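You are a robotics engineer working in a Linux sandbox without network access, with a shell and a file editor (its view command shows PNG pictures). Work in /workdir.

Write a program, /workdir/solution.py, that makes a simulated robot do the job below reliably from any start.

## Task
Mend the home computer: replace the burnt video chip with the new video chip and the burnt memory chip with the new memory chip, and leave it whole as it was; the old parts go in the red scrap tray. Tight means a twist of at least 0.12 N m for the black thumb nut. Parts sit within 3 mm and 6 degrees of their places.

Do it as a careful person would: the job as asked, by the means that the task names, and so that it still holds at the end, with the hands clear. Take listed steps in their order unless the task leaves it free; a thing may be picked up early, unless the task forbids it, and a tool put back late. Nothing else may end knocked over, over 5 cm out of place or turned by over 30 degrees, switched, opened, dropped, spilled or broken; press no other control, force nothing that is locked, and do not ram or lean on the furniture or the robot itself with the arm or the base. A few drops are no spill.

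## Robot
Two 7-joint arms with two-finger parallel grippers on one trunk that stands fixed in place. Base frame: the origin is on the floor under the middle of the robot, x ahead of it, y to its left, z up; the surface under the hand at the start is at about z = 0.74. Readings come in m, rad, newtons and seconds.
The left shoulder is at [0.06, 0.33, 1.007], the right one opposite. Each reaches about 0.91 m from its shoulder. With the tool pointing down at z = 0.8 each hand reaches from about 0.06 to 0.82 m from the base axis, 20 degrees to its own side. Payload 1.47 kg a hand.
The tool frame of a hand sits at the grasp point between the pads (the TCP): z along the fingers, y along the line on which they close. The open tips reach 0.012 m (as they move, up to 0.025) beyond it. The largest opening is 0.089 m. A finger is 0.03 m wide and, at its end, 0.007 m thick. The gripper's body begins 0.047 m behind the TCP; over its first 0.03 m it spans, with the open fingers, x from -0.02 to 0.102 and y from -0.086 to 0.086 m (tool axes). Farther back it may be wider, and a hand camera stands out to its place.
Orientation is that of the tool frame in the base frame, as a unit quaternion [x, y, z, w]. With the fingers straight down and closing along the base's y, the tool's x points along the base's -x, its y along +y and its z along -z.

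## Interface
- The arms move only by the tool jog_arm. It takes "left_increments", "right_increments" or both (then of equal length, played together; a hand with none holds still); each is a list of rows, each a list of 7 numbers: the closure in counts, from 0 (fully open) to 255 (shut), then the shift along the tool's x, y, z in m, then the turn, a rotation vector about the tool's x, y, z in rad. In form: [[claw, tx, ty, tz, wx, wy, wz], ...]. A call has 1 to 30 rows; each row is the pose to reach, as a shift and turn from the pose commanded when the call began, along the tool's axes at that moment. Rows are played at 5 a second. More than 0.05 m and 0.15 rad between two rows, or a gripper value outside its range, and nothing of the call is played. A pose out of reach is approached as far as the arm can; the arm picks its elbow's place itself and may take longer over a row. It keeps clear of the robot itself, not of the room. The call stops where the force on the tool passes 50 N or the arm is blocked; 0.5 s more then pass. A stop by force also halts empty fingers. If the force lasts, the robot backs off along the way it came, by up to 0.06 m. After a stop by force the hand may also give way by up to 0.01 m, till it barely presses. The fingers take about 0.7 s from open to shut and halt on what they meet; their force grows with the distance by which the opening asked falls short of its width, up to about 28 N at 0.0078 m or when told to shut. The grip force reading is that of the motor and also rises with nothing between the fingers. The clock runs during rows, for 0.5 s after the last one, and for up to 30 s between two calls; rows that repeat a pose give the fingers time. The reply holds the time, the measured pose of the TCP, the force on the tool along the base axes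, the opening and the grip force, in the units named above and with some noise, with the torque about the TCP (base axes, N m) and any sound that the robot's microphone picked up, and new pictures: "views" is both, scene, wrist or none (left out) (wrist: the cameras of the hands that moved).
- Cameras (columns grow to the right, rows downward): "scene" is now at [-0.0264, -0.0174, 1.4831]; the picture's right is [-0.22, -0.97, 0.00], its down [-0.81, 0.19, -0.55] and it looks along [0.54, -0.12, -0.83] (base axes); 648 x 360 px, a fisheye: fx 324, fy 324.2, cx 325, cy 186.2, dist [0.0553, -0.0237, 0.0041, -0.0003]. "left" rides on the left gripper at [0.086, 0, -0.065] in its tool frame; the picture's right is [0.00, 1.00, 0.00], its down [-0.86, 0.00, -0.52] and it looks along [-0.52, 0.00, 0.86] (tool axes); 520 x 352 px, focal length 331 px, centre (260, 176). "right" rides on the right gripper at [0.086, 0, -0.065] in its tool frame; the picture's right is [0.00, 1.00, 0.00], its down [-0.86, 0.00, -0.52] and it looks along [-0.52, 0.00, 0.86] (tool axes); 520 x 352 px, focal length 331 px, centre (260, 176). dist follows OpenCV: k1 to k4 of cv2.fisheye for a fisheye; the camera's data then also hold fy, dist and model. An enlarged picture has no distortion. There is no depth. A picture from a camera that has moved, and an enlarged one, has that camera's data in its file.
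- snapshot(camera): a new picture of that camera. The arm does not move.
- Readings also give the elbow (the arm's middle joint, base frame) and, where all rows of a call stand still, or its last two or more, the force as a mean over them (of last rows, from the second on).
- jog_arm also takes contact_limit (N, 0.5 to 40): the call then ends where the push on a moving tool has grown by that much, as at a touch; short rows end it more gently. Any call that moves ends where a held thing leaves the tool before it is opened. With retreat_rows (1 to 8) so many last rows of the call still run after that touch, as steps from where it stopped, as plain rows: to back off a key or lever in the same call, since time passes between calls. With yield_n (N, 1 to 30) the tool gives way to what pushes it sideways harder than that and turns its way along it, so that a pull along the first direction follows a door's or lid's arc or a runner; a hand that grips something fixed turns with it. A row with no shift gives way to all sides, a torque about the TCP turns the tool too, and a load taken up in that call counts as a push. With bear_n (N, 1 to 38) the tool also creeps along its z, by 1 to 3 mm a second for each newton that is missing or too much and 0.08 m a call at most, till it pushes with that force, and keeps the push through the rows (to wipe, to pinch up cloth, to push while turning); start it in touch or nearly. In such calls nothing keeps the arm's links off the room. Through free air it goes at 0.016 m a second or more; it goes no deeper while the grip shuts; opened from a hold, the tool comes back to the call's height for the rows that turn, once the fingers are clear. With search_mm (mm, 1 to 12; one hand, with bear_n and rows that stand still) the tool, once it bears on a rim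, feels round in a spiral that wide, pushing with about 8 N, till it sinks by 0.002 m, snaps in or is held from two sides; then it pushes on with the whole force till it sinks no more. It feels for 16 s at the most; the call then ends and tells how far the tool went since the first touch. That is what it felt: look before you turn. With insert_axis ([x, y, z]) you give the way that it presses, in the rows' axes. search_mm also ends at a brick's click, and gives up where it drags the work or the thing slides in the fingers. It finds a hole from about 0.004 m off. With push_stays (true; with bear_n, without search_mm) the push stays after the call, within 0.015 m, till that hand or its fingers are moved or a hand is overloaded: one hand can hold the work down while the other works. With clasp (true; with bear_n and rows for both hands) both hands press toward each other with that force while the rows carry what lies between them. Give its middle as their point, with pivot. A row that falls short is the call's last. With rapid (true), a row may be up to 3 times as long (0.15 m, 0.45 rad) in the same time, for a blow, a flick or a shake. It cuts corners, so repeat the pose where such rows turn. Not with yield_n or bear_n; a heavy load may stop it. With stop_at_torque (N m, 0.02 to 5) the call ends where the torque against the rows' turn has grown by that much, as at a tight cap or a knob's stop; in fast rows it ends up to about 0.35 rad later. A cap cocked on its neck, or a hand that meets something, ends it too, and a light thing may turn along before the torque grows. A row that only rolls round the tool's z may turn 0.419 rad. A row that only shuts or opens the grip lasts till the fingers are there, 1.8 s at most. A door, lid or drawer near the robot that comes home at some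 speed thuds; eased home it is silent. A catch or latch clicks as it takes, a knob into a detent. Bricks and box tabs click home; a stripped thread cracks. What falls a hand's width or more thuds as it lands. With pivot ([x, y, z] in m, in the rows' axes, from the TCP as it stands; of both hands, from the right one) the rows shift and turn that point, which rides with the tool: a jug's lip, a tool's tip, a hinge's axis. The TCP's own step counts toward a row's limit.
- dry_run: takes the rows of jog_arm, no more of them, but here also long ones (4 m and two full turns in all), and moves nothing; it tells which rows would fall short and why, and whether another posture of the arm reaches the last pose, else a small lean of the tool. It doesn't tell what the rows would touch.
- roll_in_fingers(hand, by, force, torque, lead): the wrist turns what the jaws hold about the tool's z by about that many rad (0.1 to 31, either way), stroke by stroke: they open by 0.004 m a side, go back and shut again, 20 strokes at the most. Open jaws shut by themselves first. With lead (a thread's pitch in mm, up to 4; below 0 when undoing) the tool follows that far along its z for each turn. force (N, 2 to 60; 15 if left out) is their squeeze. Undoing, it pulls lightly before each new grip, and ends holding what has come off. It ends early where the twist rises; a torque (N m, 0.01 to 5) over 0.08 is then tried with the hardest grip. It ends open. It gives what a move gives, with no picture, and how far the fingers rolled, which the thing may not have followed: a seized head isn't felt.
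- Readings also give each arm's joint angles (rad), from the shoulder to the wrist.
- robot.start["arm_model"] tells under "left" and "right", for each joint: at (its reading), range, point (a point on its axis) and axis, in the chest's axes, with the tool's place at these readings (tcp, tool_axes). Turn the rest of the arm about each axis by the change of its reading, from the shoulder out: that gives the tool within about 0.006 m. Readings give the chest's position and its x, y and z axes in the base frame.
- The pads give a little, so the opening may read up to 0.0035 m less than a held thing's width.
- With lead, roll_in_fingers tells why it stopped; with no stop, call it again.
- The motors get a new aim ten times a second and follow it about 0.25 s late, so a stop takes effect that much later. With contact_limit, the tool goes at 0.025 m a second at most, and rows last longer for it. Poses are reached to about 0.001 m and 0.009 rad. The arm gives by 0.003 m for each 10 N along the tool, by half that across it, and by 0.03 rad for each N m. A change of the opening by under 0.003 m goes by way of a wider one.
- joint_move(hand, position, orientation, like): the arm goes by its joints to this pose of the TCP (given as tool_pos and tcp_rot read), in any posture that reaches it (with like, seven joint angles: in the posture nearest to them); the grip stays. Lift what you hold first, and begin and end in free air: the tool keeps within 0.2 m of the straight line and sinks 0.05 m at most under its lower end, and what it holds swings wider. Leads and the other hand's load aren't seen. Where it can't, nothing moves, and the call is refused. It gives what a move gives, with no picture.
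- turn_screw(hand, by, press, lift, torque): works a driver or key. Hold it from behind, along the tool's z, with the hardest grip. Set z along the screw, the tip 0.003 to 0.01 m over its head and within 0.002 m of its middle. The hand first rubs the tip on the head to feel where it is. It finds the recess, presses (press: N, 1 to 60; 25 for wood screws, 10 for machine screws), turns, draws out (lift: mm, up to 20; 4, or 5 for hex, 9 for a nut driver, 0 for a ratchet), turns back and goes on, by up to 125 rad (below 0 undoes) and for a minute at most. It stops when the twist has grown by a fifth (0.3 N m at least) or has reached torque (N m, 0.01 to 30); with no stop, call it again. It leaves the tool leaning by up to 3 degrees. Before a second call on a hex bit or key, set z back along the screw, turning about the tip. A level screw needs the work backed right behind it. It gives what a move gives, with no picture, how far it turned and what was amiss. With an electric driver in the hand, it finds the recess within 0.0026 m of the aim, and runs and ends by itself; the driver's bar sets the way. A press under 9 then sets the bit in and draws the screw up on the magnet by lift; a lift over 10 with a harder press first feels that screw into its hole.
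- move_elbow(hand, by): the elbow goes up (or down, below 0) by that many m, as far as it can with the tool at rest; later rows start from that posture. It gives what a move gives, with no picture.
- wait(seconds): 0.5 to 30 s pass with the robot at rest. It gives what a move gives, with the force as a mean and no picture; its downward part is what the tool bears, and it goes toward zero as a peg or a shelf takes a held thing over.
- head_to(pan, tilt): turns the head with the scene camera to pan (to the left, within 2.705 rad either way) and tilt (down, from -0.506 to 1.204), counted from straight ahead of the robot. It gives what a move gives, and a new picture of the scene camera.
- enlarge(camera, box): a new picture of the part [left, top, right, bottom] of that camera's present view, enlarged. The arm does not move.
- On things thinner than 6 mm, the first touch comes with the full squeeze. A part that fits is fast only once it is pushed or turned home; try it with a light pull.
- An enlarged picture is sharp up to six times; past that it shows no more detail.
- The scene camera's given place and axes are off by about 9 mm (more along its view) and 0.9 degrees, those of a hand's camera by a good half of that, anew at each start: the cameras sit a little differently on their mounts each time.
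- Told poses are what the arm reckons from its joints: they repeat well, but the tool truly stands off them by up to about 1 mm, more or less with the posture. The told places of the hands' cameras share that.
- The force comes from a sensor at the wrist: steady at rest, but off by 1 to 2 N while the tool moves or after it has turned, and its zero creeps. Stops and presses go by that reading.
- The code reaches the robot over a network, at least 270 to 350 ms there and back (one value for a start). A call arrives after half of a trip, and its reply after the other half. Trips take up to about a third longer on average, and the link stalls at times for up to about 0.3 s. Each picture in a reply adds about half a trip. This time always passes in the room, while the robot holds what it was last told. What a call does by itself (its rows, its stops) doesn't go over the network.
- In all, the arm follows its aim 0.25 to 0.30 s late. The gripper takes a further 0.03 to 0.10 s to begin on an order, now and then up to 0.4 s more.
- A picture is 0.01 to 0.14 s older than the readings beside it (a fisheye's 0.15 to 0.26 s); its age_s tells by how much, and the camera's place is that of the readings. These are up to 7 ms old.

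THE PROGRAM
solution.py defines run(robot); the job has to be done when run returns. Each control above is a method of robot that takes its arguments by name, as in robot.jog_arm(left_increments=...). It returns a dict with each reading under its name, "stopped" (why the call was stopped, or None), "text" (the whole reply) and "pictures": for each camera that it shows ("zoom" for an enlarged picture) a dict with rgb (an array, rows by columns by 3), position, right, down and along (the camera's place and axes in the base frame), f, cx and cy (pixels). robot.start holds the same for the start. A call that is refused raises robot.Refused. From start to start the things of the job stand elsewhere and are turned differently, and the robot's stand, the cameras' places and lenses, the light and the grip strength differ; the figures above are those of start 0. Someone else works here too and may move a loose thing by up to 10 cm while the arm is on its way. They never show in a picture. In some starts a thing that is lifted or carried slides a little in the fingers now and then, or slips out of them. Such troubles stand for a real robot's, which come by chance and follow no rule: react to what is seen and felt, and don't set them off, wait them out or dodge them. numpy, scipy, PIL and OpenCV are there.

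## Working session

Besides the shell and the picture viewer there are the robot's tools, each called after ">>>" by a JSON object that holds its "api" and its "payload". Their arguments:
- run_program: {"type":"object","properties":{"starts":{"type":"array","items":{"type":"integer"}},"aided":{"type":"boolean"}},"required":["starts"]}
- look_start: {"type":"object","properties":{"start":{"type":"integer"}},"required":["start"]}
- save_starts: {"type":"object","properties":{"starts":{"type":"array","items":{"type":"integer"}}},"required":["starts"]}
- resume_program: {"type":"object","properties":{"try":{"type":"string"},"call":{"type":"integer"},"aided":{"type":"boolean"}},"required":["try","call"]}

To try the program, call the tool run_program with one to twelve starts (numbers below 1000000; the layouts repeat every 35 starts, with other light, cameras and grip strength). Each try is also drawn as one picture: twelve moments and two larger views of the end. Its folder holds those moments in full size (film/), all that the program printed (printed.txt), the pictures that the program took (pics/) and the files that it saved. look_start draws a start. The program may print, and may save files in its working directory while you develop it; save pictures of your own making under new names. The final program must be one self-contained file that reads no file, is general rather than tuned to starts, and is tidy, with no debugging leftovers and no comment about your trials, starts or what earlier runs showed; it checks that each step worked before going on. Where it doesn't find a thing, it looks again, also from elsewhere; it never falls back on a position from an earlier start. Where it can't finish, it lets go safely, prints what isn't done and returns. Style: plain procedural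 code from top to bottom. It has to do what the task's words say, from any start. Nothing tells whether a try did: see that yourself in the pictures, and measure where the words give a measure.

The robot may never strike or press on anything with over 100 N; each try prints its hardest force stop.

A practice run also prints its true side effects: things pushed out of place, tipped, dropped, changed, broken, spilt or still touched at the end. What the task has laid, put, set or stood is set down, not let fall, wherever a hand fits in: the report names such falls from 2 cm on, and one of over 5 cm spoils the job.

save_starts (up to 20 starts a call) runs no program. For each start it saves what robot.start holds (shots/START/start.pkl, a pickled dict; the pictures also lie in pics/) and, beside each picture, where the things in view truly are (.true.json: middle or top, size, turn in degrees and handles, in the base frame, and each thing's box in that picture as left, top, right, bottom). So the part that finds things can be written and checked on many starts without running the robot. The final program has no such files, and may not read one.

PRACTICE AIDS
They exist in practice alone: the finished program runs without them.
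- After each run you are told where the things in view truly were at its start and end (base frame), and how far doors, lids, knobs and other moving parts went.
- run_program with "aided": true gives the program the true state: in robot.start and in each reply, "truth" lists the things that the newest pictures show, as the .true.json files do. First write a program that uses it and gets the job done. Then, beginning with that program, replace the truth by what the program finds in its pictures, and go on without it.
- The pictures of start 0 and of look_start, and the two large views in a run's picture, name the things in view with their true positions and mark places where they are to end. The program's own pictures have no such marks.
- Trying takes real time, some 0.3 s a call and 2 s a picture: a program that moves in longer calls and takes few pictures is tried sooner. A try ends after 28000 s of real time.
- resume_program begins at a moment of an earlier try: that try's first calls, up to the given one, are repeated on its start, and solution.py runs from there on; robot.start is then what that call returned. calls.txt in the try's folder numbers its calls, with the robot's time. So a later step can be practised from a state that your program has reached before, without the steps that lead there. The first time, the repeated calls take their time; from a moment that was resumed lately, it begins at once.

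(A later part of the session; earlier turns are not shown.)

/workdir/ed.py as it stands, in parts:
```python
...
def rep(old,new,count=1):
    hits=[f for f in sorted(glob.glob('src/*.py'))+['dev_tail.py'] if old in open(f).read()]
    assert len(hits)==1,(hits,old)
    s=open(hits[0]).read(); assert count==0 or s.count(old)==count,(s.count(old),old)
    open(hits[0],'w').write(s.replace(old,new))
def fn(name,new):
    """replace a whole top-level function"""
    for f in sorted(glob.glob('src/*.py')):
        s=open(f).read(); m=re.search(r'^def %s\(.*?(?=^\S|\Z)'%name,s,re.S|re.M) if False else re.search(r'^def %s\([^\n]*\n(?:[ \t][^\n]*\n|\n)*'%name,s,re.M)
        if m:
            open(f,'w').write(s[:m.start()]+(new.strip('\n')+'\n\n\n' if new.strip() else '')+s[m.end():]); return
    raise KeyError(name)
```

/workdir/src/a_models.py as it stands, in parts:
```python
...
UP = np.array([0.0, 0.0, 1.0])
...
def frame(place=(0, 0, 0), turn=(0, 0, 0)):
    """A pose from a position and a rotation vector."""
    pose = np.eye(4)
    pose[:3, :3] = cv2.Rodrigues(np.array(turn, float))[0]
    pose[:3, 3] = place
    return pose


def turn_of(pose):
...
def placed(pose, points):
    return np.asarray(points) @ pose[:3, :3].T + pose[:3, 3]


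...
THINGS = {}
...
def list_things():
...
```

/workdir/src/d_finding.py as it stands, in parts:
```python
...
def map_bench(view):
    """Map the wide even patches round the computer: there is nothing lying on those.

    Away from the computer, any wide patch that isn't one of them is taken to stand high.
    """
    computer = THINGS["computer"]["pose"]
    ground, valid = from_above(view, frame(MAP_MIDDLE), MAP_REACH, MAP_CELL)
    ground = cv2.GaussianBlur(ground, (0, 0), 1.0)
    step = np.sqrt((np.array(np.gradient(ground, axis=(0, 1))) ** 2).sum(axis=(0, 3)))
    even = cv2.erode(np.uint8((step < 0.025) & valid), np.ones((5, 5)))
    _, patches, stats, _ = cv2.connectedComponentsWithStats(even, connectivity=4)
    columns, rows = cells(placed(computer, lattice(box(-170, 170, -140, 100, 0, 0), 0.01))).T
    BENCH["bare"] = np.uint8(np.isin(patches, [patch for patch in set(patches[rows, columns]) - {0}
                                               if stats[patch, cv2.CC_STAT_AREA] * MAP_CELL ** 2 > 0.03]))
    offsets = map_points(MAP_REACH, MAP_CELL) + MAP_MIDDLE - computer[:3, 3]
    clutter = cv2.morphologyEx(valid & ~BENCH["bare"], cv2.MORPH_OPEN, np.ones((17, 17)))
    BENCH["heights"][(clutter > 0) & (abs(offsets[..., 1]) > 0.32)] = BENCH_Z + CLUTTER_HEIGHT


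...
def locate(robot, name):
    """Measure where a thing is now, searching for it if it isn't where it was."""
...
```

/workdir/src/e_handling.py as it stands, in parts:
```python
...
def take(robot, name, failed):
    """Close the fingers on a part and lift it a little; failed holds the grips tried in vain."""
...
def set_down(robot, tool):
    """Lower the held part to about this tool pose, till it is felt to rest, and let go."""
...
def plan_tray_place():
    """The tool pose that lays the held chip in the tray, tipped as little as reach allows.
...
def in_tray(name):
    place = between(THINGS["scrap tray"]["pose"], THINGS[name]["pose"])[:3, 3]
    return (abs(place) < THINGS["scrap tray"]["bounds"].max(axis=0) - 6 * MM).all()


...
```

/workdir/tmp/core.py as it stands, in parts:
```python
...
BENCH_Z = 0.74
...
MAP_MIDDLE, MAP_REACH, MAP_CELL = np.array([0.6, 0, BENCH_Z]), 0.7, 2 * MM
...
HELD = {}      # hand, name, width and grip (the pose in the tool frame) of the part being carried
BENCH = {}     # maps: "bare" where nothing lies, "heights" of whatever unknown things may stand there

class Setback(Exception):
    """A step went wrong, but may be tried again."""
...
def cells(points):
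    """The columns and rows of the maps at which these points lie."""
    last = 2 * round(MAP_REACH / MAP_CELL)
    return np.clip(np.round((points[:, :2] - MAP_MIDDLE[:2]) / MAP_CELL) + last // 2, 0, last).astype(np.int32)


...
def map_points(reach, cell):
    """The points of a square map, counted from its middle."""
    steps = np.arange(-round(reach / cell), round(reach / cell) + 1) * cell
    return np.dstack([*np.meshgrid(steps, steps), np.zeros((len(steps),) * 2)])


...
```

```bash
cd /workdir && cat src/e_handling.py
```

```text
# ---------------------------------------------------------------- taking and setting down

LEANS = np.arange(-30, 61, 6) * DEG  # away from the camera, whose housing is in the way
PLAY = 10 * MM  # by how much the fingers stand wider than a part before and after they hold it


def proper_grips(name):
    """The tool poses, in the part's frame, with which the part goes into its seat."""
    thing = THINGS[name]
    place = thing["hold"].mean(axis=0) * [1, 1, 0] + UP * (thing["tips"] + tip_reach(np.ptp(thing["hold"][:, 1])))
    return [pointing(place, yaw) for yaw in np.arange(0, 360, 45 if name in STUDS else 180) * DEG]


def plumb_strain(hand, pose):
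    """The strain of a pose from which the tool may hardly lean, even when a little higher."""
    reached = in_reach(hand, moved(pose, UP * 0.015))
    return strain(hand, reached) + 10 * angle_between(reached, pose) if angle_between(reached, pose) < 4.2 * DEG else np.inf


def onward_strain(hand, name):
    """How awkward for this hand the place is at which the part is to end."""
    if name.startswith("burnt"):
        return 8 * max(-spare_reach(hand, pointing(THINGS["scrap tray"]["pose"][:3, 3], 0)), 0)
    return plumb_strain(hand, pointing(seat_of(name)[:3, 3] + UP * 0.03, usual_yaw(hand)))


def plan_proper_grip(name):
    """(hand, tool pose, width) to take the part as it goes into its seat; None if it can't be."""
    thing, heights = THINGS[name], height_map(2 * MM, name)
    width = np.ptp(thing["hold"][:, 1])
    points = hand_points(width + PLAY)
    plans = []
    for hand, grip in itertools.product(SIDE, proper_grips(name)):
        tool, at_seat = thing["pose"] @ grip, seat_of(name) @ grip
        if name in STUDS:
            at_seat = pointing(at_seat[:3, 3], usual_yaw(hand))
        cost = plumb_strain(hand, tool)
        if name.startswith("burnt"):
            cost += onward_strain(hand, name)
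        else:
            cost += plumb_strain(hand, at_seat) + 0.1 * angle_between(tool, at_seat)
        if cost < np.inf and tilt_of(thing["pose"]) < DEG and clearance(heights, tool, points) > MM:
            plans.append((cost, hand, in_reach(hand, tool), width))
    return min(plans, key=first)[1:] if plans else None


def righting(name, grip):
    """The tool's roll and lean at which a part held with this grip is as upright as it can be.

    Toward its camera the tool can lean only till the palm comes down as low as the part.
    """
    x, y, z = grip[:3, 2]
    roll, lean = np.clip(-np.arcsin(np.clip(y, -1, 1)), -0.5, 0.5), np.clip(np.arctan2(x, -z), -1, LEANS[-1])
    while lean < LEANS[0]:
        upward = leaned((0, 0, 0), 0, roll, lean)[2, :3]
        if (PALM @ upward).min() > (placed(grip, THINGS[name]["bulk"]) @ upward).min():
            break
        lean += 4 * DEG
    return roll, lean


def grip_directions(name):
    """Ways to close on a part, as (cost, axis of the part, tool pose with the TCP at its middle).

    A way costs more where it is askew to the part, or leaves it tumbled or standing on end.
    """
    thing = THINGS[name]
    middle = placed(thing["pose"], thing["bulk"].mean(axis=0))
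    for axis, sign, twist in itertools.product(range(3), (1, -1), np.array([0, -10, 10, -30, 30]) * DEG):
        across = sign * thing["pose"][:3, axis]
        slope = np.arcsin(np.clip(across[2], -1, 1))
        if abs(slope) > 45 * DEG or np.ptp(thing["bulk"][:, axis]) + PLAY > FULL_OPENING:
            continue
        for roll, lean in itertools.product(np.array([0, -8, 8, -16, 16, -28, 28]) * DEG, LEANS):
            tool = leaned(middle, np.arctan2(across[1], across[0]) + np.pi / 2 + twist, roll - slope, lean)
            grip = between(tool, thing["pose"])
            stance = leaned(middle, 0, *righting(name, grip)) @ grip
            tumbled = (4 * tilt_of(stance) + 2 * abs(stance[2, 0])) * ("burnt" not in name)
            yield 2 * abs(twist) + 2 * abs(roll) + 0.1 * (axis != 1) + tumbled, axis, tool


def plan_any_grip(name, failed):
    """(hand, tool pose, width) of the easiest grip that holds the part, to move it elsewhere."""
    thing = THINGS[name]
    with_part, without_part = height_map(2 * MM), height_map(2 * MM, name)
    sizes, solid = np.ptp(thing["bulk"], axis=0), lattice(thing["bulk"], MM)
    height = np.ptp(placed(thing["pose"], solid)[:, 2])
    hands = [(hand_points(size + PLAY), hand_points(size)) for size in sizes]
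    pads = [lattice(box(-15, 15, 0, 0, -20, 0), 2 * MM) + UP * tip_reach(size) for size in sizes]
    faces = [[placed(thing["pose"], solid[solid[:, axis] == end]) for end in set(thing["bulk"][:, axis])]
             for axis in range(3)]
    onward = {hand: onward_strain(hand, name) if name.startswith("burnt") else 0 for hand in SIDE}
    plans = []
    for cost, axis, tool in grip_directions(name):
        lows = pads[axis] @ tool[2, :3]
        tool = tool @ frame(-pads[axis][lows < lows.min() + sizes.min()].mean(axis=0))
        cost += sum(np.exp(-3 * angle_between(between(thing["pose"], tool), old)) for old in failed)
        for hand in SIDE:
            effort, sideways = cost + strain(hand, tool) + onward[hand], np.cross(UP, tool[:3, 1])
            plans += [(effort + 25 * abs(aside), hand, axis, moved(tool, sideways * aside))
                      for aside in np.array([0, -6, 6, -12, 12, -18, 18]) * MM if effort < np.inf]
    best = (np.inf, None)
    for cost, hand, axis, tool in sorted(plans, key=first):
        if cost > best[0]:
            break
        rise = UP - tool[2, 1] * tool[:3, 1]
        tool = moved(tool, -rise * height / 2)
        for _ in range(3):
            room = min(clearance(with_part, tool, hands[axis][0]), clearance(without_part, tool, hands[axis][1]))
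            tool = moved(tool, rise / rise[2] * max(MM - room, 0))
        touching = [placed(np.linalg.inv(tool), face) for face in faces[axis]]
        area = min(((abs(face[:, 0]) < FINGER_HALF_WIDTH) & (face[:, 2] < tip_reach(sizes[axis]))).sum()
                   for face in touching) * MM ** 2
        firmness = area / np.delete(sizes, axis).min() ** 2
        if room > 0 and firmness > 0.35 and spare_reach(hand, tool) > 0:
            best = min(best, (cost + 3 * max(0.8 - firmness, 0), (hand, tool, sizes[axis])), key=first)
    if best[1] is None:
        thing["sure"] = False
        raise Setback(f"no grip reaches the {name}")
    return best[1]


def locate_with_neighbours(robot, name):
    """Measure where a loose part is, and the tray and the pad if they may be in the way."""
    locate(robot, name)
    for other in ("scrap tray", "chip pad"):
        near = THINGS[other]
        if not near["sure"] and near["pose"] is not None and apart(near["pose"], THINGS[name]["pose"]) < 0.12:
            pose = examine(robot, other, near["pose"])
            near.update(pose=near["pose"] if pose is None else pose, sure=True)
            locate(robot, name)


def take(robot, name, failed):
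    """Close the fingers on a part and lift it a little; failed holds the grips tried in vain."""
    thing = THINGS[name]
    if failed or not thing["seated"]:
        locate_with_neighbours(robot, name)
        thing["seated"] &= bool(apart(thing["pose"], seat_of(name)) < 3 * MM)
    if thing["seated"]:
        thing["pose"] = seat_of(name)
    proper = plan_proper_grip(name) if thing["seated"] or len(failed) % 3 < 2 else None
    hand, tool, width = proper or plan_any_grip(name, failed)
    if proper and name in STUDS:
        thing["pose"] = frame(thing["pose"][:3, 3], UP * yaw_and_lean(tool)[0])
    failed.append(between(thing["pose"], tool))
    travel(robot, hand, moved(tool, UP * 0.02), width + PLAY)
    if not glide(robot, hand, tool, contact_limit=5):
        settle(robot, hand, tool)
    elif tool_of(hand)[2, 3] < tool[2, 3] + 2 * MM:
        glide(robot, hand, moved(tool_of(hand), UP * 0.5 * MM))
    else:
        raise Setback(f"the fingers met something on their way to the {name}")
    grip = between(tool_of(hand), thing["pose"])
    set_opening(robot, hand, 0.0)
    if abs(READING[hand + "_opening"] - width) > (min(4 * MM, 0.6 * width) if proper else 0.6 * width):
        set_opening(robot, hand, width + PLAY)
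        raise Setback(f"the fingers missed the {name}")
    HELD.update(hand=hand, name=name, grip=grip, width=width, proper=bool(proper))
    if thing["seated"] and name in STUDS:
        unscrew(robot, hand)
    if glide(robot, hand, in_reach(hand, at_height(AIM[hand], tool[2, 3] + 0.016)), contact_limit=20):
        release(robot)
        thing["seated"] = True
        raise Setback(f"the {name} does not come free")
    thing["seated"] = False
    failed.clear()


def release(robot):
    """Open the fingers and draw them up off the part."""
    hand, name = HELD["hand"], HELD["name"]
    THINGS[name].update(pose=levelled(tool_of(hand) @ HELD["grip"], 50 * DEG), sure=HELD["proper"])
    HELD.clear()
    set_opening(robot, hand, min(READING[hand + "_opening"] + PLAY + 2 * MM, FULL_OPENING))
    glide(robot, hand, in_reach(hand, moved(AIM[hand], UP * 0.03)))


def resting_tool(tool, place):
    """The tool pose, turned like tool, at which the held part rests with its middle over place."""
    shapes, part = THINGS[HELD["name"]]["shapes"], tool @ HELD["grip"]
    return moved(tool, place - (*middle_of(shapes, part)[:2], placed(part, corners_of(shapes))[:, 2].min()))


def set_down(robot, tool):
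    """Lower the held part to about this tool pose, till it is felt to rest, and let go."""
    hand, name = HELD["hand"], HELD["name"]
    travel(robot, hand, moved(tool, UP * 0.055))
    if spare_reach(hand, moved(tool, UP * 0.055)) < 0:
        glide(robot, hand, in_reach(hand, moved(tool, UP * 0.02)))
    for _ in range(3):
        touched = glide(robot, hand, moved(tool, -UP * 0.018), contact_limit=3.5)
        if touched and tool_of(hand)[2, 3] < tool[2, 3] + (3 if HELD["proper"] else 6) * MM:
            break
    if not touched or tool_of(hand)[2, 3] > tool[2, 3] + 0.012:
        raise Setback(f"the {name} did not come to rest where it should")
    release(robot)
    pose, corners = THINGS[name]["pose"], corners_of(THINGS[name]["shapes"])
    THINGS[name]["pose"] = moved(pose, -UP * clearance(height_map(0, name), pose, corners))


def free_places(name):
    """Bare places on the bench with room for the part and the fingers, nearest its seat first."""
    bare = BENCH["bare"] & (height_map(0) < BENCH_Z + MM)
    room = cv2.distanceTransform(bare, cv2.DIST_L2, 5) * MAP_CELL
    places = lattice(box(-300, 300, -400, 400, 0, 0), 0.015) + at_height(seat_of(name), BENCH_Z)[:3, 3]
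    columns, rows = cells(places).T
    places = places[room[rows, columns] > max(THINGS[name]["radius"] + 0.012, 0.045)]
    return sorted(places, key=lambda place: apart(frame(place), seat_of(name)))


def plan_free_place():
    """The tool pose that stands the held part where it is easy to take to its seat."""
    hand, name = HELD["hand"], HELD["name"]
    seat, heights = seat_of(name), height_map(6 * MM)
    least = min(onward_strain(side, name) for side in SIDE)
    fitters = [side for side in SIDE if onward_strain(side, name) <= least + 0.5]
    points = hand_points(READING[hand + "_opening"] + PLAY)
    best = (np.inf, None)
    for place in free_places(name):
        distance = 5 * apart(frame(place), seat)
        if distance < best[0] and any(0.05 < spare_reach(side, pointing(place, 0)) < 0.38 for side in fitters):
            for yaw in ALL_ROUND[::2]:
                tool = resting_tool(leaned(place, yaw, *righting(name, HELD["grip"])), place)
                tool = moved(tool, UP * max(BENCH_Z - placed(tool, points)[:, 2].min(), 0))
                askew = abs(wrapped(yaw_of(tool @ HELD["grip"]) - yaw_of(seat))) * (name not in STUDS)
                cost = distance + strain(hand, tool) - (np.pi - tilt_of(tool)) + 0.3 * askew
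                if cost < best[0] and clearance(heights, tool, points) > -MM:
                    best = (cost, tool)
    if best[1] is None:
        raise Setback(f"there is no free place for the {name}")
    return best[1]


def put_aside(robot):
    """Stand the held part on a free place; a place at which that fails isn't tried again."""
    tool = plan_free_place()
    cell = cells((tool @ HELD["grip"])[None, :3, 3])[0]
    try:
        set_down(robot, tool)
    except Setback:
        cv2.circle(BENCH["bare"], cell.tolist(), 10, 0, -1)
        raise


def plan_tray_place():
    """The tool pose that lays the held chip in the tray, tipped as little as reach allows.

    The fingers, or at worst the chip, may come down on the chip that is already there.
    """
    hand, tray, heights = HELD["hand"], THINGS["scrap tray"]["pose"], height_map(6 * MM)
    chip = placed(HELD["grip"], lattice(THINGS[HELD["name"]]["bounds"], 8 * MM))
    points = np.vstack([hand_points(READING[hand + "_opening"] + PLAY + 2 * MM), chip])
    plans = []
    for yaw, lean in itertools.product(ALL_ROUND, np.arange(-42, 57, 7) * DEG):
        over_origin = resting_tool(leaned((0, 0, 0), yaw, 0, lean), np.zeros(3))
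        effort = abs((over_origin @ HELD["grip"])[2, 0]) + 0.1 * abs(wrapped(yaw - yaw_and_lean(AIM[hand])[0]))
        for place in lattice(box(-36, 36, -18, 18, TRAY_FLOOR, TRAY_FLOOR), 0.0095):
            tool = moved(over_origin, placed(tray, place))
            if spare_reach(hand, moved(tool, UP * 0.01)) > 0:
                plans.append((effort + strain(hand, tool) + 2 * np.hypot(abs(place[0]) - 0.024, place[1]), tool))
    best = (np.inf, None)
    for cost, tool in sorted(plans, key=first):
        if cost < best[0]:
            columns, rows = cells(placed(tool, chip)).T
            under = heights[rows, columns].max() - tray[2, 3] - TRAY_FLOOR * MM
            lift = max(-clearance(heights, tool, points), 0)
            if max(under, lift) < 0.012:
                best = min(best, (cost + 150 * under + 60 * lift, moved(tool, UP * lift)), key=first)
    if best[1] is None:
        raise Setback("there is no place within reach in the scrap tray")
    return best[1]


def in_tray(name):
    place = between(THINGS["scrap tray"]["pose"], THINGS[name]["pose"])[:3, 3]
    return (abs(place) < THINGS["scrap tray"]["bounds"].max(axis=0) - 6 * MM).all()


# ---------------------------------------------------------------- fitting parts

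THREAD_PITCH, THREAD_LENGTH = 0.8 * MM, 4.8 * MM
TIGHT = 0.18


def inspect_grip(robot):
    """Measure how the part sits in the fingers; tells whether it can be fitted like that."""
    hand, name = HELD["hand"], HELD["name"]
    shapes, doubt = THINGS[name]["shapes"], SLID_DOWN if name in STUDS else GRIPPED
    view = look(robot, hand, name, tool_of(hand) @ HELD["grip"], 0.012)
    poses = [refine([view], shapes, moved(view["tool"] @ HELD["grip"], -UP * slide * MM), doubt)
             for slide in (0, -2, 2, 4, 6, 8)]
    scores = [quality(view, shapes, pose) - 0.01 * count for count, pose in enumerate(poses)]
    if max(scores) < THINGS[name]["enough"]:
        return False
    HELD["grip"] = between(view["tool"], poses[np.argmax(scores)])
    return HELD["grip"][2, 2] < -np.cos(5 * DEG)


def insert(robot):
    """Bring the held part into its seat, or a nut onto its stud; tells whether it went in."""
    hand, name = HELD["hand"], HELD["name"]
    seat, entry = seat_of(name), THINGS[name]["entry"]
    home = THREAD_LENGTH if name in STUDS else 0.0
    if name in STUDS:
        seat = moved(seat, turn=UP * (usual_yaw(hand) - yaw_of(seat @ np.linalg.inv(HELD["grip"]))))

    def over_seat(shift):
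        tool = in_reach(hand, moved(seat, shift) @ np.linalg.inv(HELD["grip"]))
        return moved(tool, (moved(seat, shift) - tool @ HELD["grip"])[:3, 3])

    travel(robot, hand, over_seat(UP * (entry + 0.012)))
    ring = [(0, 0, 0)] + [1.3 * MM * np.array([np.cos(a), np.sin(a), 0])
                          for a in np.array([90, 270, 30, 210, 150, 330]) * DEG]
    for count, shift in enumerate(ring):
        if count in (0, 3) and not inspect_grip(robot):
            return False
        above = over_seat(shift + UP * (entry + 3 * MM))
        glide(robot, hand, above)
        settle(robot, hand, above)
        SOUNDS.clear()
        for force in (4, 6):
            glide(robot, hand, moved(above, -UP * (entry + 7 * MM - home)), contact_limit=force)
            height = (tool_of(hand) @ HELD["grip"] - seat)[2, 3]
            if height < home + 1.5 * MM or any("snap" in sound for sound in SOUNDS):
                return True
        glide(robot, hand, above)
    return False


def roll(robot, hand, wrist, lead=0.0, regrip=False, **options):
    """Roll the tool till its last joint is at wrist, following a thread of that lead.

    With regrip the fingers let go for the roll and shut again after it.
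    """
    angle = wrist_of(hand) - wrist
    opening = READING[hand + "_opening"] + PLAY if regrip else 0.0
    rows = [(opening, UP * lead * turn / (2 * np.pi), UP * turn)
            for turn in np.linspace(0, angle, int(abs(angle) / 0.415) + 2)]
    return jog(robot, hand, rows + [(0.0, *rows[-1][1:])] if regrip else rows[1:], **options)


def unscrew(robot, hand):
    """Turn the held nut stroke by stroke till a light pull lifts it."""
    turned = 0.0
    for stroke in range(14):
        if stroke:
            roll(robot, hand, -WRIST_RANGE, regrip=True)
        turned += WRIST_RANGE - wrist_of(hand)
        roll(robot, hand, WRIST_RANGE, THREAD_PITCH * (stroke < 8))
        if turned / (2 * np.pi) * THREAD_PITCH > THREAD_LENGTH:
            on_stud = AIM[hand]
            glide(robot, hand, moved(on_stud, UP * 5 * MM), contact_limit=5)
            if tool_of(hand)[2, 3] > on_stud[2, 3] + 3 * MM:
                return
            glide(robot, hand, on_stud)


def screw_on(robot):
    """Turn the held nut down its stud till it is tight, and let go."""
    hand, name = HELD["hand"], HELD["name"]
    grip = proper_grips(name)[0]
    centred = in_reach(hand, pointing((seat_of(name) @ grip)[:3, 3] + UP * THREAD_LENGTH, usual_yaw(hand)))
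    set_opening(robot, hand, READING[hand + "_opening"] + PLAY)
    settle(robot, hand, centred)
    set_opening(robot, hand, 0.0)
    HELD["grip"] = np.linalg.inv(grip)
    glide(robot, hand, moved(centred, -UP * MM))
    tight = 0
    for stroke in range(14):
        if stroke:
            roll(robot, hand, WRIST_RANGE, regrip=True)
        start = wrist_of(hand)
        reply = roll(robot, hand, -WRIST_RANGE, THREAD_PITCH * (stroke < 7), stop_at_torque=TIGHT)
        tight = bool(reply["stopped"]) * (1 + tight * (start - wrist_of(hand) < 0.6))
        if tight == 2:
            break
    release(robot)
    if tight < 2:
        raise Setback(f"the {name} does not get tight")


# ---------------------------------------------------------------- the job

def take_off(robot, name, failed):
    """Take a part off the computer and stand it on the bench."""
    take(robot, name, failed)
    put_aside(robot)
    if name == "shield":
        SURVEYS.append(survey(robot)[0])


def scrap(robot, name, failed):
    """Pull a burnt chip and lay it in the scrap tray."""
    if not THINGS["scrap tray"]["sure"]:
        locate(robot, "scrap tray")
    take(robot, name, failed)
    tray = THINGS["scrap tray"]
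    try:
        locate(robot, "scrap tray")
    except Setback:
        tray["sure"] = False
        raise
    set_down(robot, plan_tray_place())
    THINGS[name]["sure"] = False
    locate(robot, name)
    if not in_tray(name):
        raise Setback(f"the {name} is not in the tray")


def fit(robot, name, failed):
    """Take a part, by way of a free place if it lies awkwardly, and make it fast in its seat."""
    thing = THINGS[name]
    take(robot, name, failed)
    for _ in range(3):
        if not HELD["proper"]:
            put_aside(robot)
            take(robot, name, failed)
    if not (HELD["proper"] and insert(robot)):
        raise Setback(f"the {name} needs a better grip")
    if name in STUDS:
        screw_on(robot)
    else:
        release(robot)
    thing.update(pose=seat_of(name), sure=True, seated=True)
    error = between(seat_of(name), locate(robot, name))
    if np.linalg.norm(error[:3, 3]) > 2 * MM or angle_between(error, frame()) > 4 * DEG and name not in STUDS:
        thing["seated"] = name in STUDS and apart(error, frame()) < 3 * MM
        raise Setback(f"the {name} does not sit right")


def let_go(robot):
    """Get rid of a held part safely: on a free place, or else on whatever is under it."""
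    try:
        if HELD:
            put_aside(robot)
    except Setback as setback:
        print("Setback:", setback)
        if HELD:
            feel_down(robot, HELD["hand"], 0.12, 4)
            release(robot)


def attempt(robot, step, *arguments):
    """Do a step, again after each setback; tells whether it got done."""
    for _ in range(8):
        try:
            let_go(robot)
            step(robot, *arguments)
            return True
        except (Setback, robot.Refused) as setback:
            print("Setback:", setback)
    return False


def wake_up(robot):
    for table in (READING, SOUNDS, HELD, SURVEYS):
        table.clear()
    note(robot.start)
    list_things()
    BENCH["heights"] = np.float32(map_points(MAP_REACH, MAP_CELL)[..., 2] + BENCH_Z)
    for camera in (*SIDE, "scene"):
        BIAS[camera], LENS[camera] = np.zeros(3), np.zeros(7)
    for hand in SIDE:
        joint = robot.start["arm_model"][hand]["point"][0]
        SHOULDER[hand] = READING["chest position"] + np.array(joint) @ READING["chest axes"]
        AIM[hand], OPENING[hand] = tool_of(hand), FULL_OPENING
        FIRST_VIEW[hand] = view_from(robot.start["pictures"][hand], hand)


def run(robot):
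    wake_up(robot)
    steps = [(take_off, name) for name in (*STUDS, "shield")]
    for kind, cover in (("video", "heat sink"), ("memory", "clock board")):
        steps += [(take_off, cover), (scrap, f"burnt {kind} chip"), (fit, f"new {kind} chip"), (fit, cover)]
    steps += [(fit, name) for name in ("shield", *STUDS)]
    for step, name in list(steps) if attempt(robot, get_bearings) else ():
        if attempt(robot, step, name, []):
            steps.remove((step, name))
        elif THINGS[name]["seated"] or (step is fit and name not in STUDS):
            break
    for hand in SIDE:
        attempt(robot, rest, hand)
    for step, name in steps:
        print("Not done:", step.__name__.replace("_", " "), "the", name)
    if not steps:
        print("Both chips are replaced and the computer is shut again.")
```

```bash
cd /workdir && cat dev_tail.py x_slip.py ed.py dv.py lg.sh mv.sh; ls; ls tmp | head -100
```

```text
# ================= development only =================
import pickle, builtins, time, traceback, functools
np.set_printoptions(precision=1, suppress=True, linewidth=200)
DEV = {"n": 0, "depth": 0, "truth": {}, "t0": time.time()}
def LOG(*a):
    with open('log.txt', 'a') as f: builtins.print(f"{READING.get('t',0):6.1f}" + ' ' * (1+DEV['depth']), *a, file=f, sep=' ')
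def print(*a):
    key = str(a[:2] if a[0] == 'Setback:' else a[0])
    if key not in DEV: builtins.print(round(READING.get('t',0)), *a)
    DEV[key] = 1; LOG('PRINT', *a)
def SH(x):
    if isinstance(x, np.ndarray) and x.shape == (4, 4):
        t = tilt_of(x) / DEG
        return '(%.1f %.1f %.1f y%.1f t%.1f)' % (*(x[:3, 3] * 1000), yaw_of(x) / DEG, t if t<110 else t-180)
    if isinstance(x, (float, np.floating)): return '%.4f' % x
    if isinstance(x, dict): return 'view%s' % x.get('n') if 'told' in x else '{..}'
    if isinstance(x, (list, tuple)): return '[' + ' '.join(SH(y) for y in x[:4]) + ']' if len(x) and not isinstance(x[0], tuple) else '[..]'
    if isinstance(x, (str, int, bool, np.bool_)) or x is None: return str(x)
    return ''
def TRUE(name):
    key = {'shield': 'tin shield', 'computer': 'tin shield'}.get(name, 'thumb nut' if 'nut' in name else name)
    return ' '.join('T[%s y%s t%s z%s]' % (np.round(np.array(t['centre']) * 1000).astype(int), t.get('yaw'), t.get('tilt'), t.get('foot_top_z')) for t in READING.get('truth') or [] if key in t['name'] and 'centre' in t and 'goal' not in t['name'])
def spy(fn, after=None, before=False):
    f = globals()[fn]
    @functools.wraps(f)
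    def g(*a, **k):
        args = ' '.join(SH(x) for x in a).strip()
        if before: LOG('>', fn, args); DEV['depth'] += 1
        t = time.process_time()
        try: r = f(*a, **k)
        finally: DEV['depth'] -= before
        t = time.process_time() - t
        LOG(fn, args, '->', SH(r), after(r, *a, **k) if after else '', 'cpu%.1f' % t if t > 1.5 and not before else '')
        return r
    globals()[fn] = g
_view_from = view_from
def view_from(picture, camera):
    v = _view_from(picture, camera); v['n'] = DEV['n']; DEV['n'] += 1
    pickle.dump(dict(pic=picture, view={k: x for k, x in v.items() if k != 'rgb'}, lens={k: x.copy() for k, x in LENS.items()}, truth=DEV.get('last'), t=READING.get('t'), held=dict(HELD), bias={k: x.copy() for k, x in BIAS.items()},
                     things={k: (t['pose'], t['sure'], t.get('seated')) for k, t in THINGS.items()}), open('v%03d.pkl' % v['n'], 'wb'))
    return v
class Proxy:
    def __init__(s, robot): s.r = robot; s.start = robot.start; s.Refused = robot.Refused; s.calls = 0
    def __getattr__(s, name):
        def call(**k):
            r = getattr(s.r, name)(**k); s.calls += 1; DEV['calls'] = s.calls
            if r.get('pictures') and r.get('truth') is not None: DEV['last'] = READING['truth'] = r['truth']
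            skip = ('left_', 'right_', 'chest', 'head p', 't:', 'left joints', 'right joints')
            extra = ' | '.join(l for l in r['text'].split('\n') if not l.startswith(skip)).replace('the force on the tool changed by as much as was asked', 'TOUCH').replace("; the commanded pose now lies on the row's line, as far along as the tool got", '')
            if name == 'joint_move': LOG('joint_move', k['hand'], READING[k['hand'] + '_joint angles'], r[k['hand'] + '_joint angles'])
            if name == 'jog_arm':
                h = 'left' if 'left_increments' in k else 'right'
                with open('moves.txt', 'a') as f: builtins.print(s.calls, r['t'], h[0], len(k[h + '_increments']), k[h + '_increments'][-1][0], {a: b for a, b in k.items() if 'incr' not in a} or '', SH(frame(r[h + '_tool_pos'] + BIAS[h], Rotation.from_quat(r[h + '_tcp_rot']).as_rotvec())), 'F', r[h + '_force'], 'Mz', r[h + '_moment'][2], 'op', r[h + '_opening'], r[h + '_gripper_force'], 'j', ' '.join('%.1f'%x for x in r[h + '_joint angles']), extra[:200], file=f)
            if any(w in extra for w in ('reach', 'left the', 'blocked', 'thud', 'crack', 'passed')) and name not in ('enlarge','snapshot'): LOG('!!', s.calls, extra[:250])
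            return r
        return call
spy('sight', lambda r, v, s, *a, **k: 'sup %.2f like %.2f' % (support(v, s, r), likeness(v, s, r)))
spy('combine', lambda r, vs, s, *a, **k: ' '.join('%.2f/%.2f' % (support(v, s, r), likeness(v, s, r)) for v in vs))
spy('examine', lambda r, robot, name, *a, **k: TRUE(name))
spy('calibrate', lambda r, robot, h: '%s bias %s %s' % (LENS[h] * 1000, BIAS[h] * 1000, TRUE('computer')), True)
spy('get_bearings', lambda r, robot: ' '.join(n + SH(THINGS[n]['pose']) for n in THINGS if not THINGS[n]['sure']) + str({k: b * 1000 for k, b in BIAS.items()}), True)
spy('inspect_grip', lambda r, robot: SH(HELD['grip']) + SH(tool_of(HELD['hand']) @ HELD['grip']) + TRUE(HELD['name']))
spy('examine_pins', lambda r, robot, name, *a, **k: TRUE(name))
spy('combine_pins')
for _f in ('changes', 'candidates', 'plan_proper_grip', 'plan_any_grip', 'plan_tray_place', 'plan_free_place', 'insert', 'unscrew', 'screw_on'): spy(_f)
spy('set_down')
spy('take', lambda r, *a: SH(HELD['grip']) + ' op %s' % READING[HELD['hand'] + '_opening'])
def _saved(fn):
    f = globals()[fn]
    @functools.wraps(f)
    def g(robot, name, *a):
        LOG('>>>', fn, name, 'call', DEV.get('calls'), 'real', round(time.time() - DEV['t0']))
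        pickle.dump({k: globals()[k] for k in ('THINGS', 'SHOULDER', 'AIM', 'OPENING', 'BIAS', 'HELD', 'BENCH', 'LENS', 'SURVEYS')}, open('s%04d.pkl' % DEV['calls'], 'wb'))
        return f(robot, name, *a)
    globals()[fn] = g
for _f in ('take_off', 'scrap', 'fit'): _saved(_f)
_run = run
def run(robot):
    try: _run(Proxy(robot))
    except Exception: print(traceback.format_exc()[-900:])
    LOG('END real', round(time.time() - DEV['t0']), 'pictures', DEV['n'])

_getattr = Proxy.__getattr__
SLIP = {"rng": None, "count": {}}
P_SLIP = {'nut': 0.07, 'shield': 0.1, 'sink': 0.15, 'clock': 0.15, 'burnt': 0.06, 'new': 0.25}
def _slipping(s, name):
    call = _getattr(s, name)
    if name != 'jog_arm': return call
    def g(**k):
        if SLIP['rng'] is None: SLIP['rng'] = np.random.default_rng(int(abs(s.start['pictures']['scene']['position'][0]) * 1e7))
        rng = SLIP['rng']
        key = HELD and HELD['hand'] + '_increments'
        if HELD and list(k) == [key] and SLIP['count'].get(HELD['name'], 0) < 1 + ('chip' not in HELD['name']):
            rows = [list(r) for r in k[key]]
            p = next(v for w, v in P_SLIP.items() if w in HELD['name'])
            if np.linalg.norm(rows[-1][1:4]) > 0.015 and rng.uniform() < p * (1.5 if len(rows) > 3 else 0.7):
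                SLIP['count'][HELD['name']] = SLIP['count'].get(HELD['name'], 0) + 1
                i = int(rng.integers(len(rows)))
                rows = (rows + [list(rows[-1]) for _ in range(3)])[:i + 3]
                for r in rows[i:]: r[0] = round(255 * (1 - (READING[HELD['hand'] + '_opening'] + 0.005) / FULL_OPENING))
                LOG('INDUCED', HELD['name'], i, len(k[key]))
                call(**{key: rows})
                r = dict(call(**{key: [[255, 0, 0, 0, 0, 0, 0]]})); r['stopped'] = 'left the tool'; r['text'] += '\nleft the tool'
                return r
        return call(**k)
    return g
Proxy.__getattr__ = _slipping
import glob,re
def rep(old,new,count=1):
    hits=[f for f in sorted(glob.glob('src/*.py'))+['dev_tail.py'] if old in open(f).read()]
    assert len(hits)==1,(hits,old)
    s=open(hits[0]).read(); assert count==0 or s.count(old)==count,(s.count(old),old)
    open(hits[0],'w').write(s.replace(old,new))
def fn(name,new):
    """replace a whole top-level function"""
    for f in sorted(glob.glob('src/*.py')):
        s=open(f).read(); m=re.search(r'^def %s\(.*?(?=^\S|\Z)'%name,s,re.S|re.M) if False else re.search(r'^def %s\([^\n]*\n(?:[ \t][^\n]*\n|\n)*'%name,s,re.M)
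        if m:
            open(f,'w').write(s[:m.start()]+(new.strip('\n')+'\n\n\n' if new.strip() else '')+s[m.end():]); return
    raise KeyError(name)
import pickle,glob,sys,os,time
for f in sorted(glob.glob('src/*.py')): exec(compile(open(f).read(),f,'exec'))
np.set_printoptions(precision=2,suppress=True,linewidth=170)
list_things(); BENCH['heights']=np.float32(map_points(MAP_REACH, MAP_CELL)[..., 2] + BENCH_Z)
def load(run,n):
    d=pickle.load(open(f'runs/{run}/v{n:03}.pkl','rb')); v=dict(d['view']); v['d']=d
    v['rgb']=cv2.GaussianBlur(d['pic']['rgb'].astype(np.float32),(0,0),0.7)
    LENS.update(d['lens']); BIAS.update(d['bias']); HELD.clear(); HELD.update(d['held'])
    for k,(p,s,se) in d['things'].items():
        if k in THINGS: THINGS[k].update(pose=p,sure=s,seated=se)
    return v
def draw(v,items=(),k=1):
    im=cv2.resize((255*(v['d']['pic']['rgb'][:,:,::-1]/255.)**0.75).astype('u1'),None,fx=k,fy=k,interpolation=cv2.INTER_CUBIC)
    for shapes,pose in items:
        if isinstance(shapes,str): shapes=THINGS[shapes]['shapes']
        m=trace(v,shapes,pose,1e-3)
        for p in project(v,placed(pose,m['points'])): cv2.circle(im,tuple(int(x) for x in np.round((p+.5)*k-.5)),1 if k>1 else 0,(0,0,255),-1)
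    return im
def P(x,y,z,yaw=-90): return frame(np.array((x,y,z))*MM,(0,0,yaw*DEG))
def sh(T): return np.append(T[:3,3]*1000,[yaw_of(T)/DEG,tilt_of(T)/DEG])
def grid(ims,cols,f='tmp/a.png',size=None):
    size=size or ims[0].shape[1::-1]
    ims=[cv2.resize(i,size,interpolation=cv2.INTER_AREA) for i in ims]; ims+=[0*ims[0]]*(-len(ims)%cols)
    cv2.imwrite(f,np.vstack([np.hstack(ims[i:i+cols]) for i in range(0,len(ims),cols)]))
def state(run,call=None):
    fs=sorted(glob.glob(f'runs/{run}/s*.pkl')); f=fs[-1] if call is None else f'runs/{run}/s{call:04}.pkl'
    d=pickle.load(open(f,'rb')); list_things()
    for k,t in d.pop('THINGS').items(): THINGS[k].update({a:t[a] for a in ('pose','sure','seated') if a in t})
    if 'PLAIN' in d: BENCH['bare']=d.pop('PLAIN')['bench']
    SURVEYS[:]=d.pop('SURVEYS',[])
    for k,x in d.items(): globals()[k].clear(); globals()[k].update(x)
#!/bin/bash
# lg.sh run t0 t1 [grep -v pattern]
awk -v a=$2 -v b=$3 '$1>=a && $1<=b' runs/$1/log.txt | grep -v "${4:-zzzz}" | sed -E 's/(sight view[0-9]+|combine \[[^]]*\]).* -> /\1 -> /; s/ t0\.0\)/)/g; s/  +/ /g' | cut -c1-${W:-230}
#!/bin/bash
awk -v a=$2 -v b=$3 '$2>=a && $2<=b' runs/$1/moves.txt | sed -E "s/\{'contact_limit': /{c/; s/stopped in row [0-9]+ \((left|right) hand\)://; s/  +/ /g" | cut -c1-${W:-170}
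alltruth.py
bench.py
build.sh
dev_tail.py
dv.py
ed.py
lg.sh
lib0.py
mont.py
mv.sh
pics
rect.py
runs
shots
solution.py
src
start0
t1.py
t2.py
t3.py
t4.py
t5.py
tab.py
tmp
x_deep.py
x_drop.py
x_dry.py
x_slip.py
x_tumble.py
a.png
b.png
b1.py
b2.py
b3.py
b4.py
b5.py
b6.py
b7.py
b8.py
b9.py
cal_007_start3.pkl
cal_007_start8.pkl
cases.pkl
cases.py
core.py
e1.py
e2.py
e3.py
e4.py
e5.py
e6.py
held.py
lens3.npy
o1
o1.py
o1.txt
o2
o2.py
o2.txt
o3.py
o4.py
o5.py
o6.py
o7.py
pins.py
pm.py
pose0.pkl
pose1.pkl
pose10.pkl
pose11.pkl
pose12.pkl
pose13.pkl
pose14.pkl
pose15.pkl
pose16.pkl
pose17.pkl
pose18.pkl
pose2.pkl
pose20.pkl
pose21.pkl
pose22.pkl
pose23.pkl
pose24.pkl
pose25.pkl
pose26.pkl
pose27.pkl
pose28.pkl
pose29.pkl
pose3.pkl
pose30.pkl
pose31.pkl
pose32.pkl
pose33.pkl
pose34.pkl
pose35.pkl
pose36.pkl
pose37.pkl
pose38.pkl
pose39.pkl
pose4.pkl
pose41.pkl
pose42.pkl
pose43.pkl
pose44.pkl
pose45.pkl
pose46.pkl
pose47.pkl
pose48.pkl
pose49.pkl
pose5.pkl
pose50.pkl
pose51.pkl
pose54.pkl
pose55.pkl
pose56.pkl
pose57.pkl
pose58.pkl
pose59.pkl
pose6.pkl
pose60.pkl
pose61.pkl
pose62.pkl
pose63.pkl
pose64.pkl
pose65.pkl
pose66.pkl
pose67.pkl
pose68.pkl
pose69.pkl
```

```bash
cd /workdir && cp -r src tmp/src_020 && cat > tmp/p1.py <<'EOF'
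from ed import *
fn('height_map','''
def relief(thing):
    """A map of the heights of a thing's upper side; parts, unlike the computer and the tray, have no hollows."""
    layer = np.zeros_like(BENCH["heights"])
    slopes = np.array([axis / axis[2] for axis in (UP, *thing["pose"][:3, :3].T) if abs(axis[2]) > 0.5]).T
    for points, _, _ in thing["shapes"]:
        corners = placed(thing["pose"], points)
        outline = cells(corners)
        inside = np.zeros(np.ptp(outline, axis=0)[::-1] + 1, np.uint8)
        cv2.fillConvexPoly(inside, cv2.convexHull(outline - outline.min(axis=0)), 1)
        rows, columns = (np.argwhere(inside) + outline.min(axis=0)[::-1]).T
        tops = ((corners @ slopes).max(axis=0) - BENCH["places"][rows, columns, :2] @ slopes[:2]).min(axis=1)
        layer[rows, columns] = np.maximum(tops, layer[rows, columns]) if "seat" in thing else tops
    return layer


def height_map(margin, without=None):
    """How high the things on the bench stand, each grown sideways by margin."""
    heights = BENCH["heights"]
    for name, thing in THINGS.items():
        if thing["pose"] is not None and name not in (without, HELD.get("name")):
            heights = np.maximum(heights, relief(thing))
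    size = 2 * round(margin / MAP_CELL) + 1
    return cv2.dilate(heights, cv2.getStructuringElement(cv2.MORPH_ELLIPSE, (size, size)))
''')
rep('''BENCH = {}     # maps: "bare" where nothing lies, "heights" of whatever unknown things may stand there''',
'''BENCH = {}     # maps: the "places" of their cells, "bare" where nothing lies, "heights" of other things''')
rep('''    BENCH["heights"] = np.float32(map_points(MAP_REACH, MAP_CELL)[..., 2] + BENCH_Z)
''','''    BENCH["places"] = map_points(MAP_REACH, MAP_CELL) + MAP_MIDDLE
    BENCH["heights"] = np.float32(BENCH["places"][..., 2])
''')
rep('''    offsets = map_points(MAP_REACH, MAP_CELL) + MAP_MIDDLE - computer[:3, 3]
''','''    offsets = BENCH["places"] - computer[:3, 3]
''')
fn('scrap','''
def scrap(robot, name, failed):
    """Pull a burnt chip and lay it in the scrap tray; one that fell in there may stay if it can't be taken."""
    tray = THINGS["scrap tray"]
    if not tray["sure"]:
        locate(robot, "scrap tray")
    try:
        take(robot, name, failed)
    except Setback:
        if not in_tray(name):
            raise
    if HELD:
        locate(robot, "scrap tray")
        set_down(robot, plan_tray_place())
    THINGS[name]["sure"] = False
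    locate(robot, name)
    if not in_tray(name):
        raise Setback(f"the {name} is not in the tray")
''')
rep('''            return pose
    raise Setback(f"the {name} is nowhere to be seen")''','''            return pose
    thing["sure"] = False
    raise Setback(f"the {name} is nowhere to be seen")''')
EOF
PYTHONPATH=. python3 tmp/p1.py
python3 - <<'EOF'
import re
s=open('/workdir/dv.py').read()
s=s.replace("list_things(); BENCH['heights']","list_things(); BENCH['places']=map_points(MAP_REACH, MAP_CELL)+MAP_MIDDLE; BENCH['heights']")
s+="    BENCH['places']=map_points(MAP_REACH, MAP_CELL)+MAP_MIDDLE\n"
open('/workdir/dv.py','w').write(s)
EOF
cat tmp/o6.py; cat tmp/cases.py; cat tmp/b6.py; ls runs/020_start50 | grep -v pkl; ls shots | head -50
```

```text
exec(open('tmp/cases.py').read())
import multiprocessing as mp
cv2.setNumThreads(1)
def one(i):
    c=CASES[i]; state(c['run']); vs=[load(c['run'],c['first']+k) for k in range(3)]; load(c['run'],c['first'])
    g=globals(); g['hover']=lambda *a,**k:None; g['hand_for']=lambda p:vs[0]['camera']
    name=c['name']; THINGS[name]['seated']=False; THINGS[name]['sure']=False
    it=iter(vs); g['look']=lambda *a,**k:next(it)
    r=examine(None,name,c['guess'])
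    if r is None and 'chip' in name: it=iter(vs); r=examine_pins(None,name,c['guess'])
    if r is None: return '%d none'%i
    pickle.dump(r,open('tmp/pose%d.pkl'%i,'wb'))
    THINGS[name]['pose']=r
    if plan_proper_grip(name): return ''
    t=time.process_time()
    try: hand,tool,w=plan_any_grip(name,[])
    except Setback: return '%d %s %s NO GRIP'%(i,name,sh(r))
    HELD.update(hand=hand,name=name,grip=between(tool,r),width=w); READING[hand+'_opening']=w
    try: q=plan_free_place()
    except Setback: return '%d %s %s NO PLACE'%(i,name,sh(r))
    return '%d %s t%.0f w%.0f lean%.0f -> lean%.0f t%.0f end%.1f cpu%.0f'%(i,name,tilt_of(r)/DEG,w*1000,180-tilt_of(tool)/DEG,180-tilt_of(q)/DEG,tilt_of(q@HELD['grip'])/DEG,abs((q@HELD['grip'])[2,0]),time.process_time()-t)
if __name__=='__main__':
    with mp.Pool(2) as P_:
        for r in P_.imap(one,range(95),1):
            if r: print(r,flush=True)
exec(open('dv.py').read())
CASES=[]
for f in sorted(glob.glob('runs/017_*/c*.pkl')):
    c=pickle.load(open(f,'rb')); c['run']=f.split('/')[1]; CASES.append(c)
CASES.sort(key=lambda c:(c['name'].split()[-1],c['truth'].get('tilt',0)))
def crop(c,k=0,items=(),size=150,r=0.04):
    v=load(c['run'],c['first']+k); p=project(v,np.array(c['truth']['centre'])); im=draw(v,items,2)
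    s=2*r*pixels_per_metre(v,frame(c['truth']['centre']))
    M=np.array([[size/2/s,0,size/2-p[0]*2*size/2/s],[0,size/2/s,size/2-p[1]*2*size/2/s]])
    return cv2.warpAffine(cv2.GaussianBlur(im,(0,0),max(0.3,s/size*0.7)),M,(size,size))
exec(open('tmp/cases.py').read())
import multiprocessing as mp
cv2.setNumThreads(1)
SKIP={53,84,86,90,77}
_sight,_bs=sight,best_stance
def one(i):
    c=CASES[i]; vs=[load(c['run'],c['first']+k) for k in range(3)]; load(c['run'],c['first'])
    it=iter(vs); log=[]
    g=globals(); g['hover']=lambda *a,**k:None; g['look']=lambda *a,**k:next(it); g['hand_for']=lambda p:vs[0]['camera']
    name=c['name']; shapes=THINGS[name]['shapes']; THINGS[name]['seated']=False
    def s2(v,s,*a,**k):
        r=_sight(v,s,*a,**k); log.append((r,'%.2f/%.2f/%.2f'%(support(v,s,r),likeness(v,s,r),quality(v,s,r)))); return r
    def b2(views,*a):
        r=_bs(views,*a); log.append((r[1],'B'+' '.join('%.2f/%.2f/%.2f'%(support(v,shapes,r[1]),likeness(v,shapes,r[1]),quality(v,shapes,r[1])) for v in views))); return r
    g['sight']=s2; g['best_stance']=b2
    t=time.process_time(); r=examine(None,name,c['guess']); t=time.process_time()-t
    T=c['truth']
    def err(p):
        e=(middle_of(shapes,p)-T['centre'])*1000; dt=tilt_of(p)/DEG-T.get('tilt',0)
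        dy=0 if 'nut' in name or abs(p[2,0])>0.9 else wrapped(2*(yaw_of(p)-T['yaw']*DEG))/2/DEG
        return np.linalg.norm(e),dt,dy
    ok=r is not None and err(r)[0]<3.5 and abs(err(r)[1])<12 and abs(err(r)[2])<8
    txt='%d %s t%s %s '%(i,name,T.get('tilt'),'OK' if ok else 'NONE' if r is None else 'WRONG')+' | '.join('e%.0f t%+.0f y%+.0f %s'%(*err(p),s) for p,s in log)
    p=r if r is not None else log[-1][0]
    ims=[crop(c,k,[(name,p)],220,0.055 if 'clock' in name else 0.035) for k in (0,1)]; cv2.putText(ims[0],str(i),(2,14),0,0.5,(0,255,255),1)
    return ok,txt,t,ims,err(p)
if __name__=='__main__':
    sel=[i for i,c in enumerate(CASES) if i not in SKIP and (len(sys.argv)<2 or any(a in c['name'] or a==str(i) for a in sys.argv[1:]))]
    with mp.Pool(2) as P_: R=P_.map(one,sel,1)
    V=os.environ.get('V')
    for ok,txt,t,_,_ in R:
        if not ok or V: print(txt)
    print(sum(r[0] for r in R),'of',len(R),'cpu %.1f'%np.mean([r[2] for r in R]),'mean err',np.mean([np.abs(r[4]) for r in R if r[0]],axis=0))
    bad=[im for r in R if not r[0] or V for im in r[3]]
    if bad: grid(bad[:40],8)
else: pass
calls.txt
film
film.png
log.txt
moves.txt
pics
printed.txt
solution.py
0
1
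10
11
12
13
14
15
16
17
18
19
2
20
21
22
23
24
25
26
27
28
29
3
30
31
32
33
34
35
36
37
38
39
4
5
6
7
8
9
```

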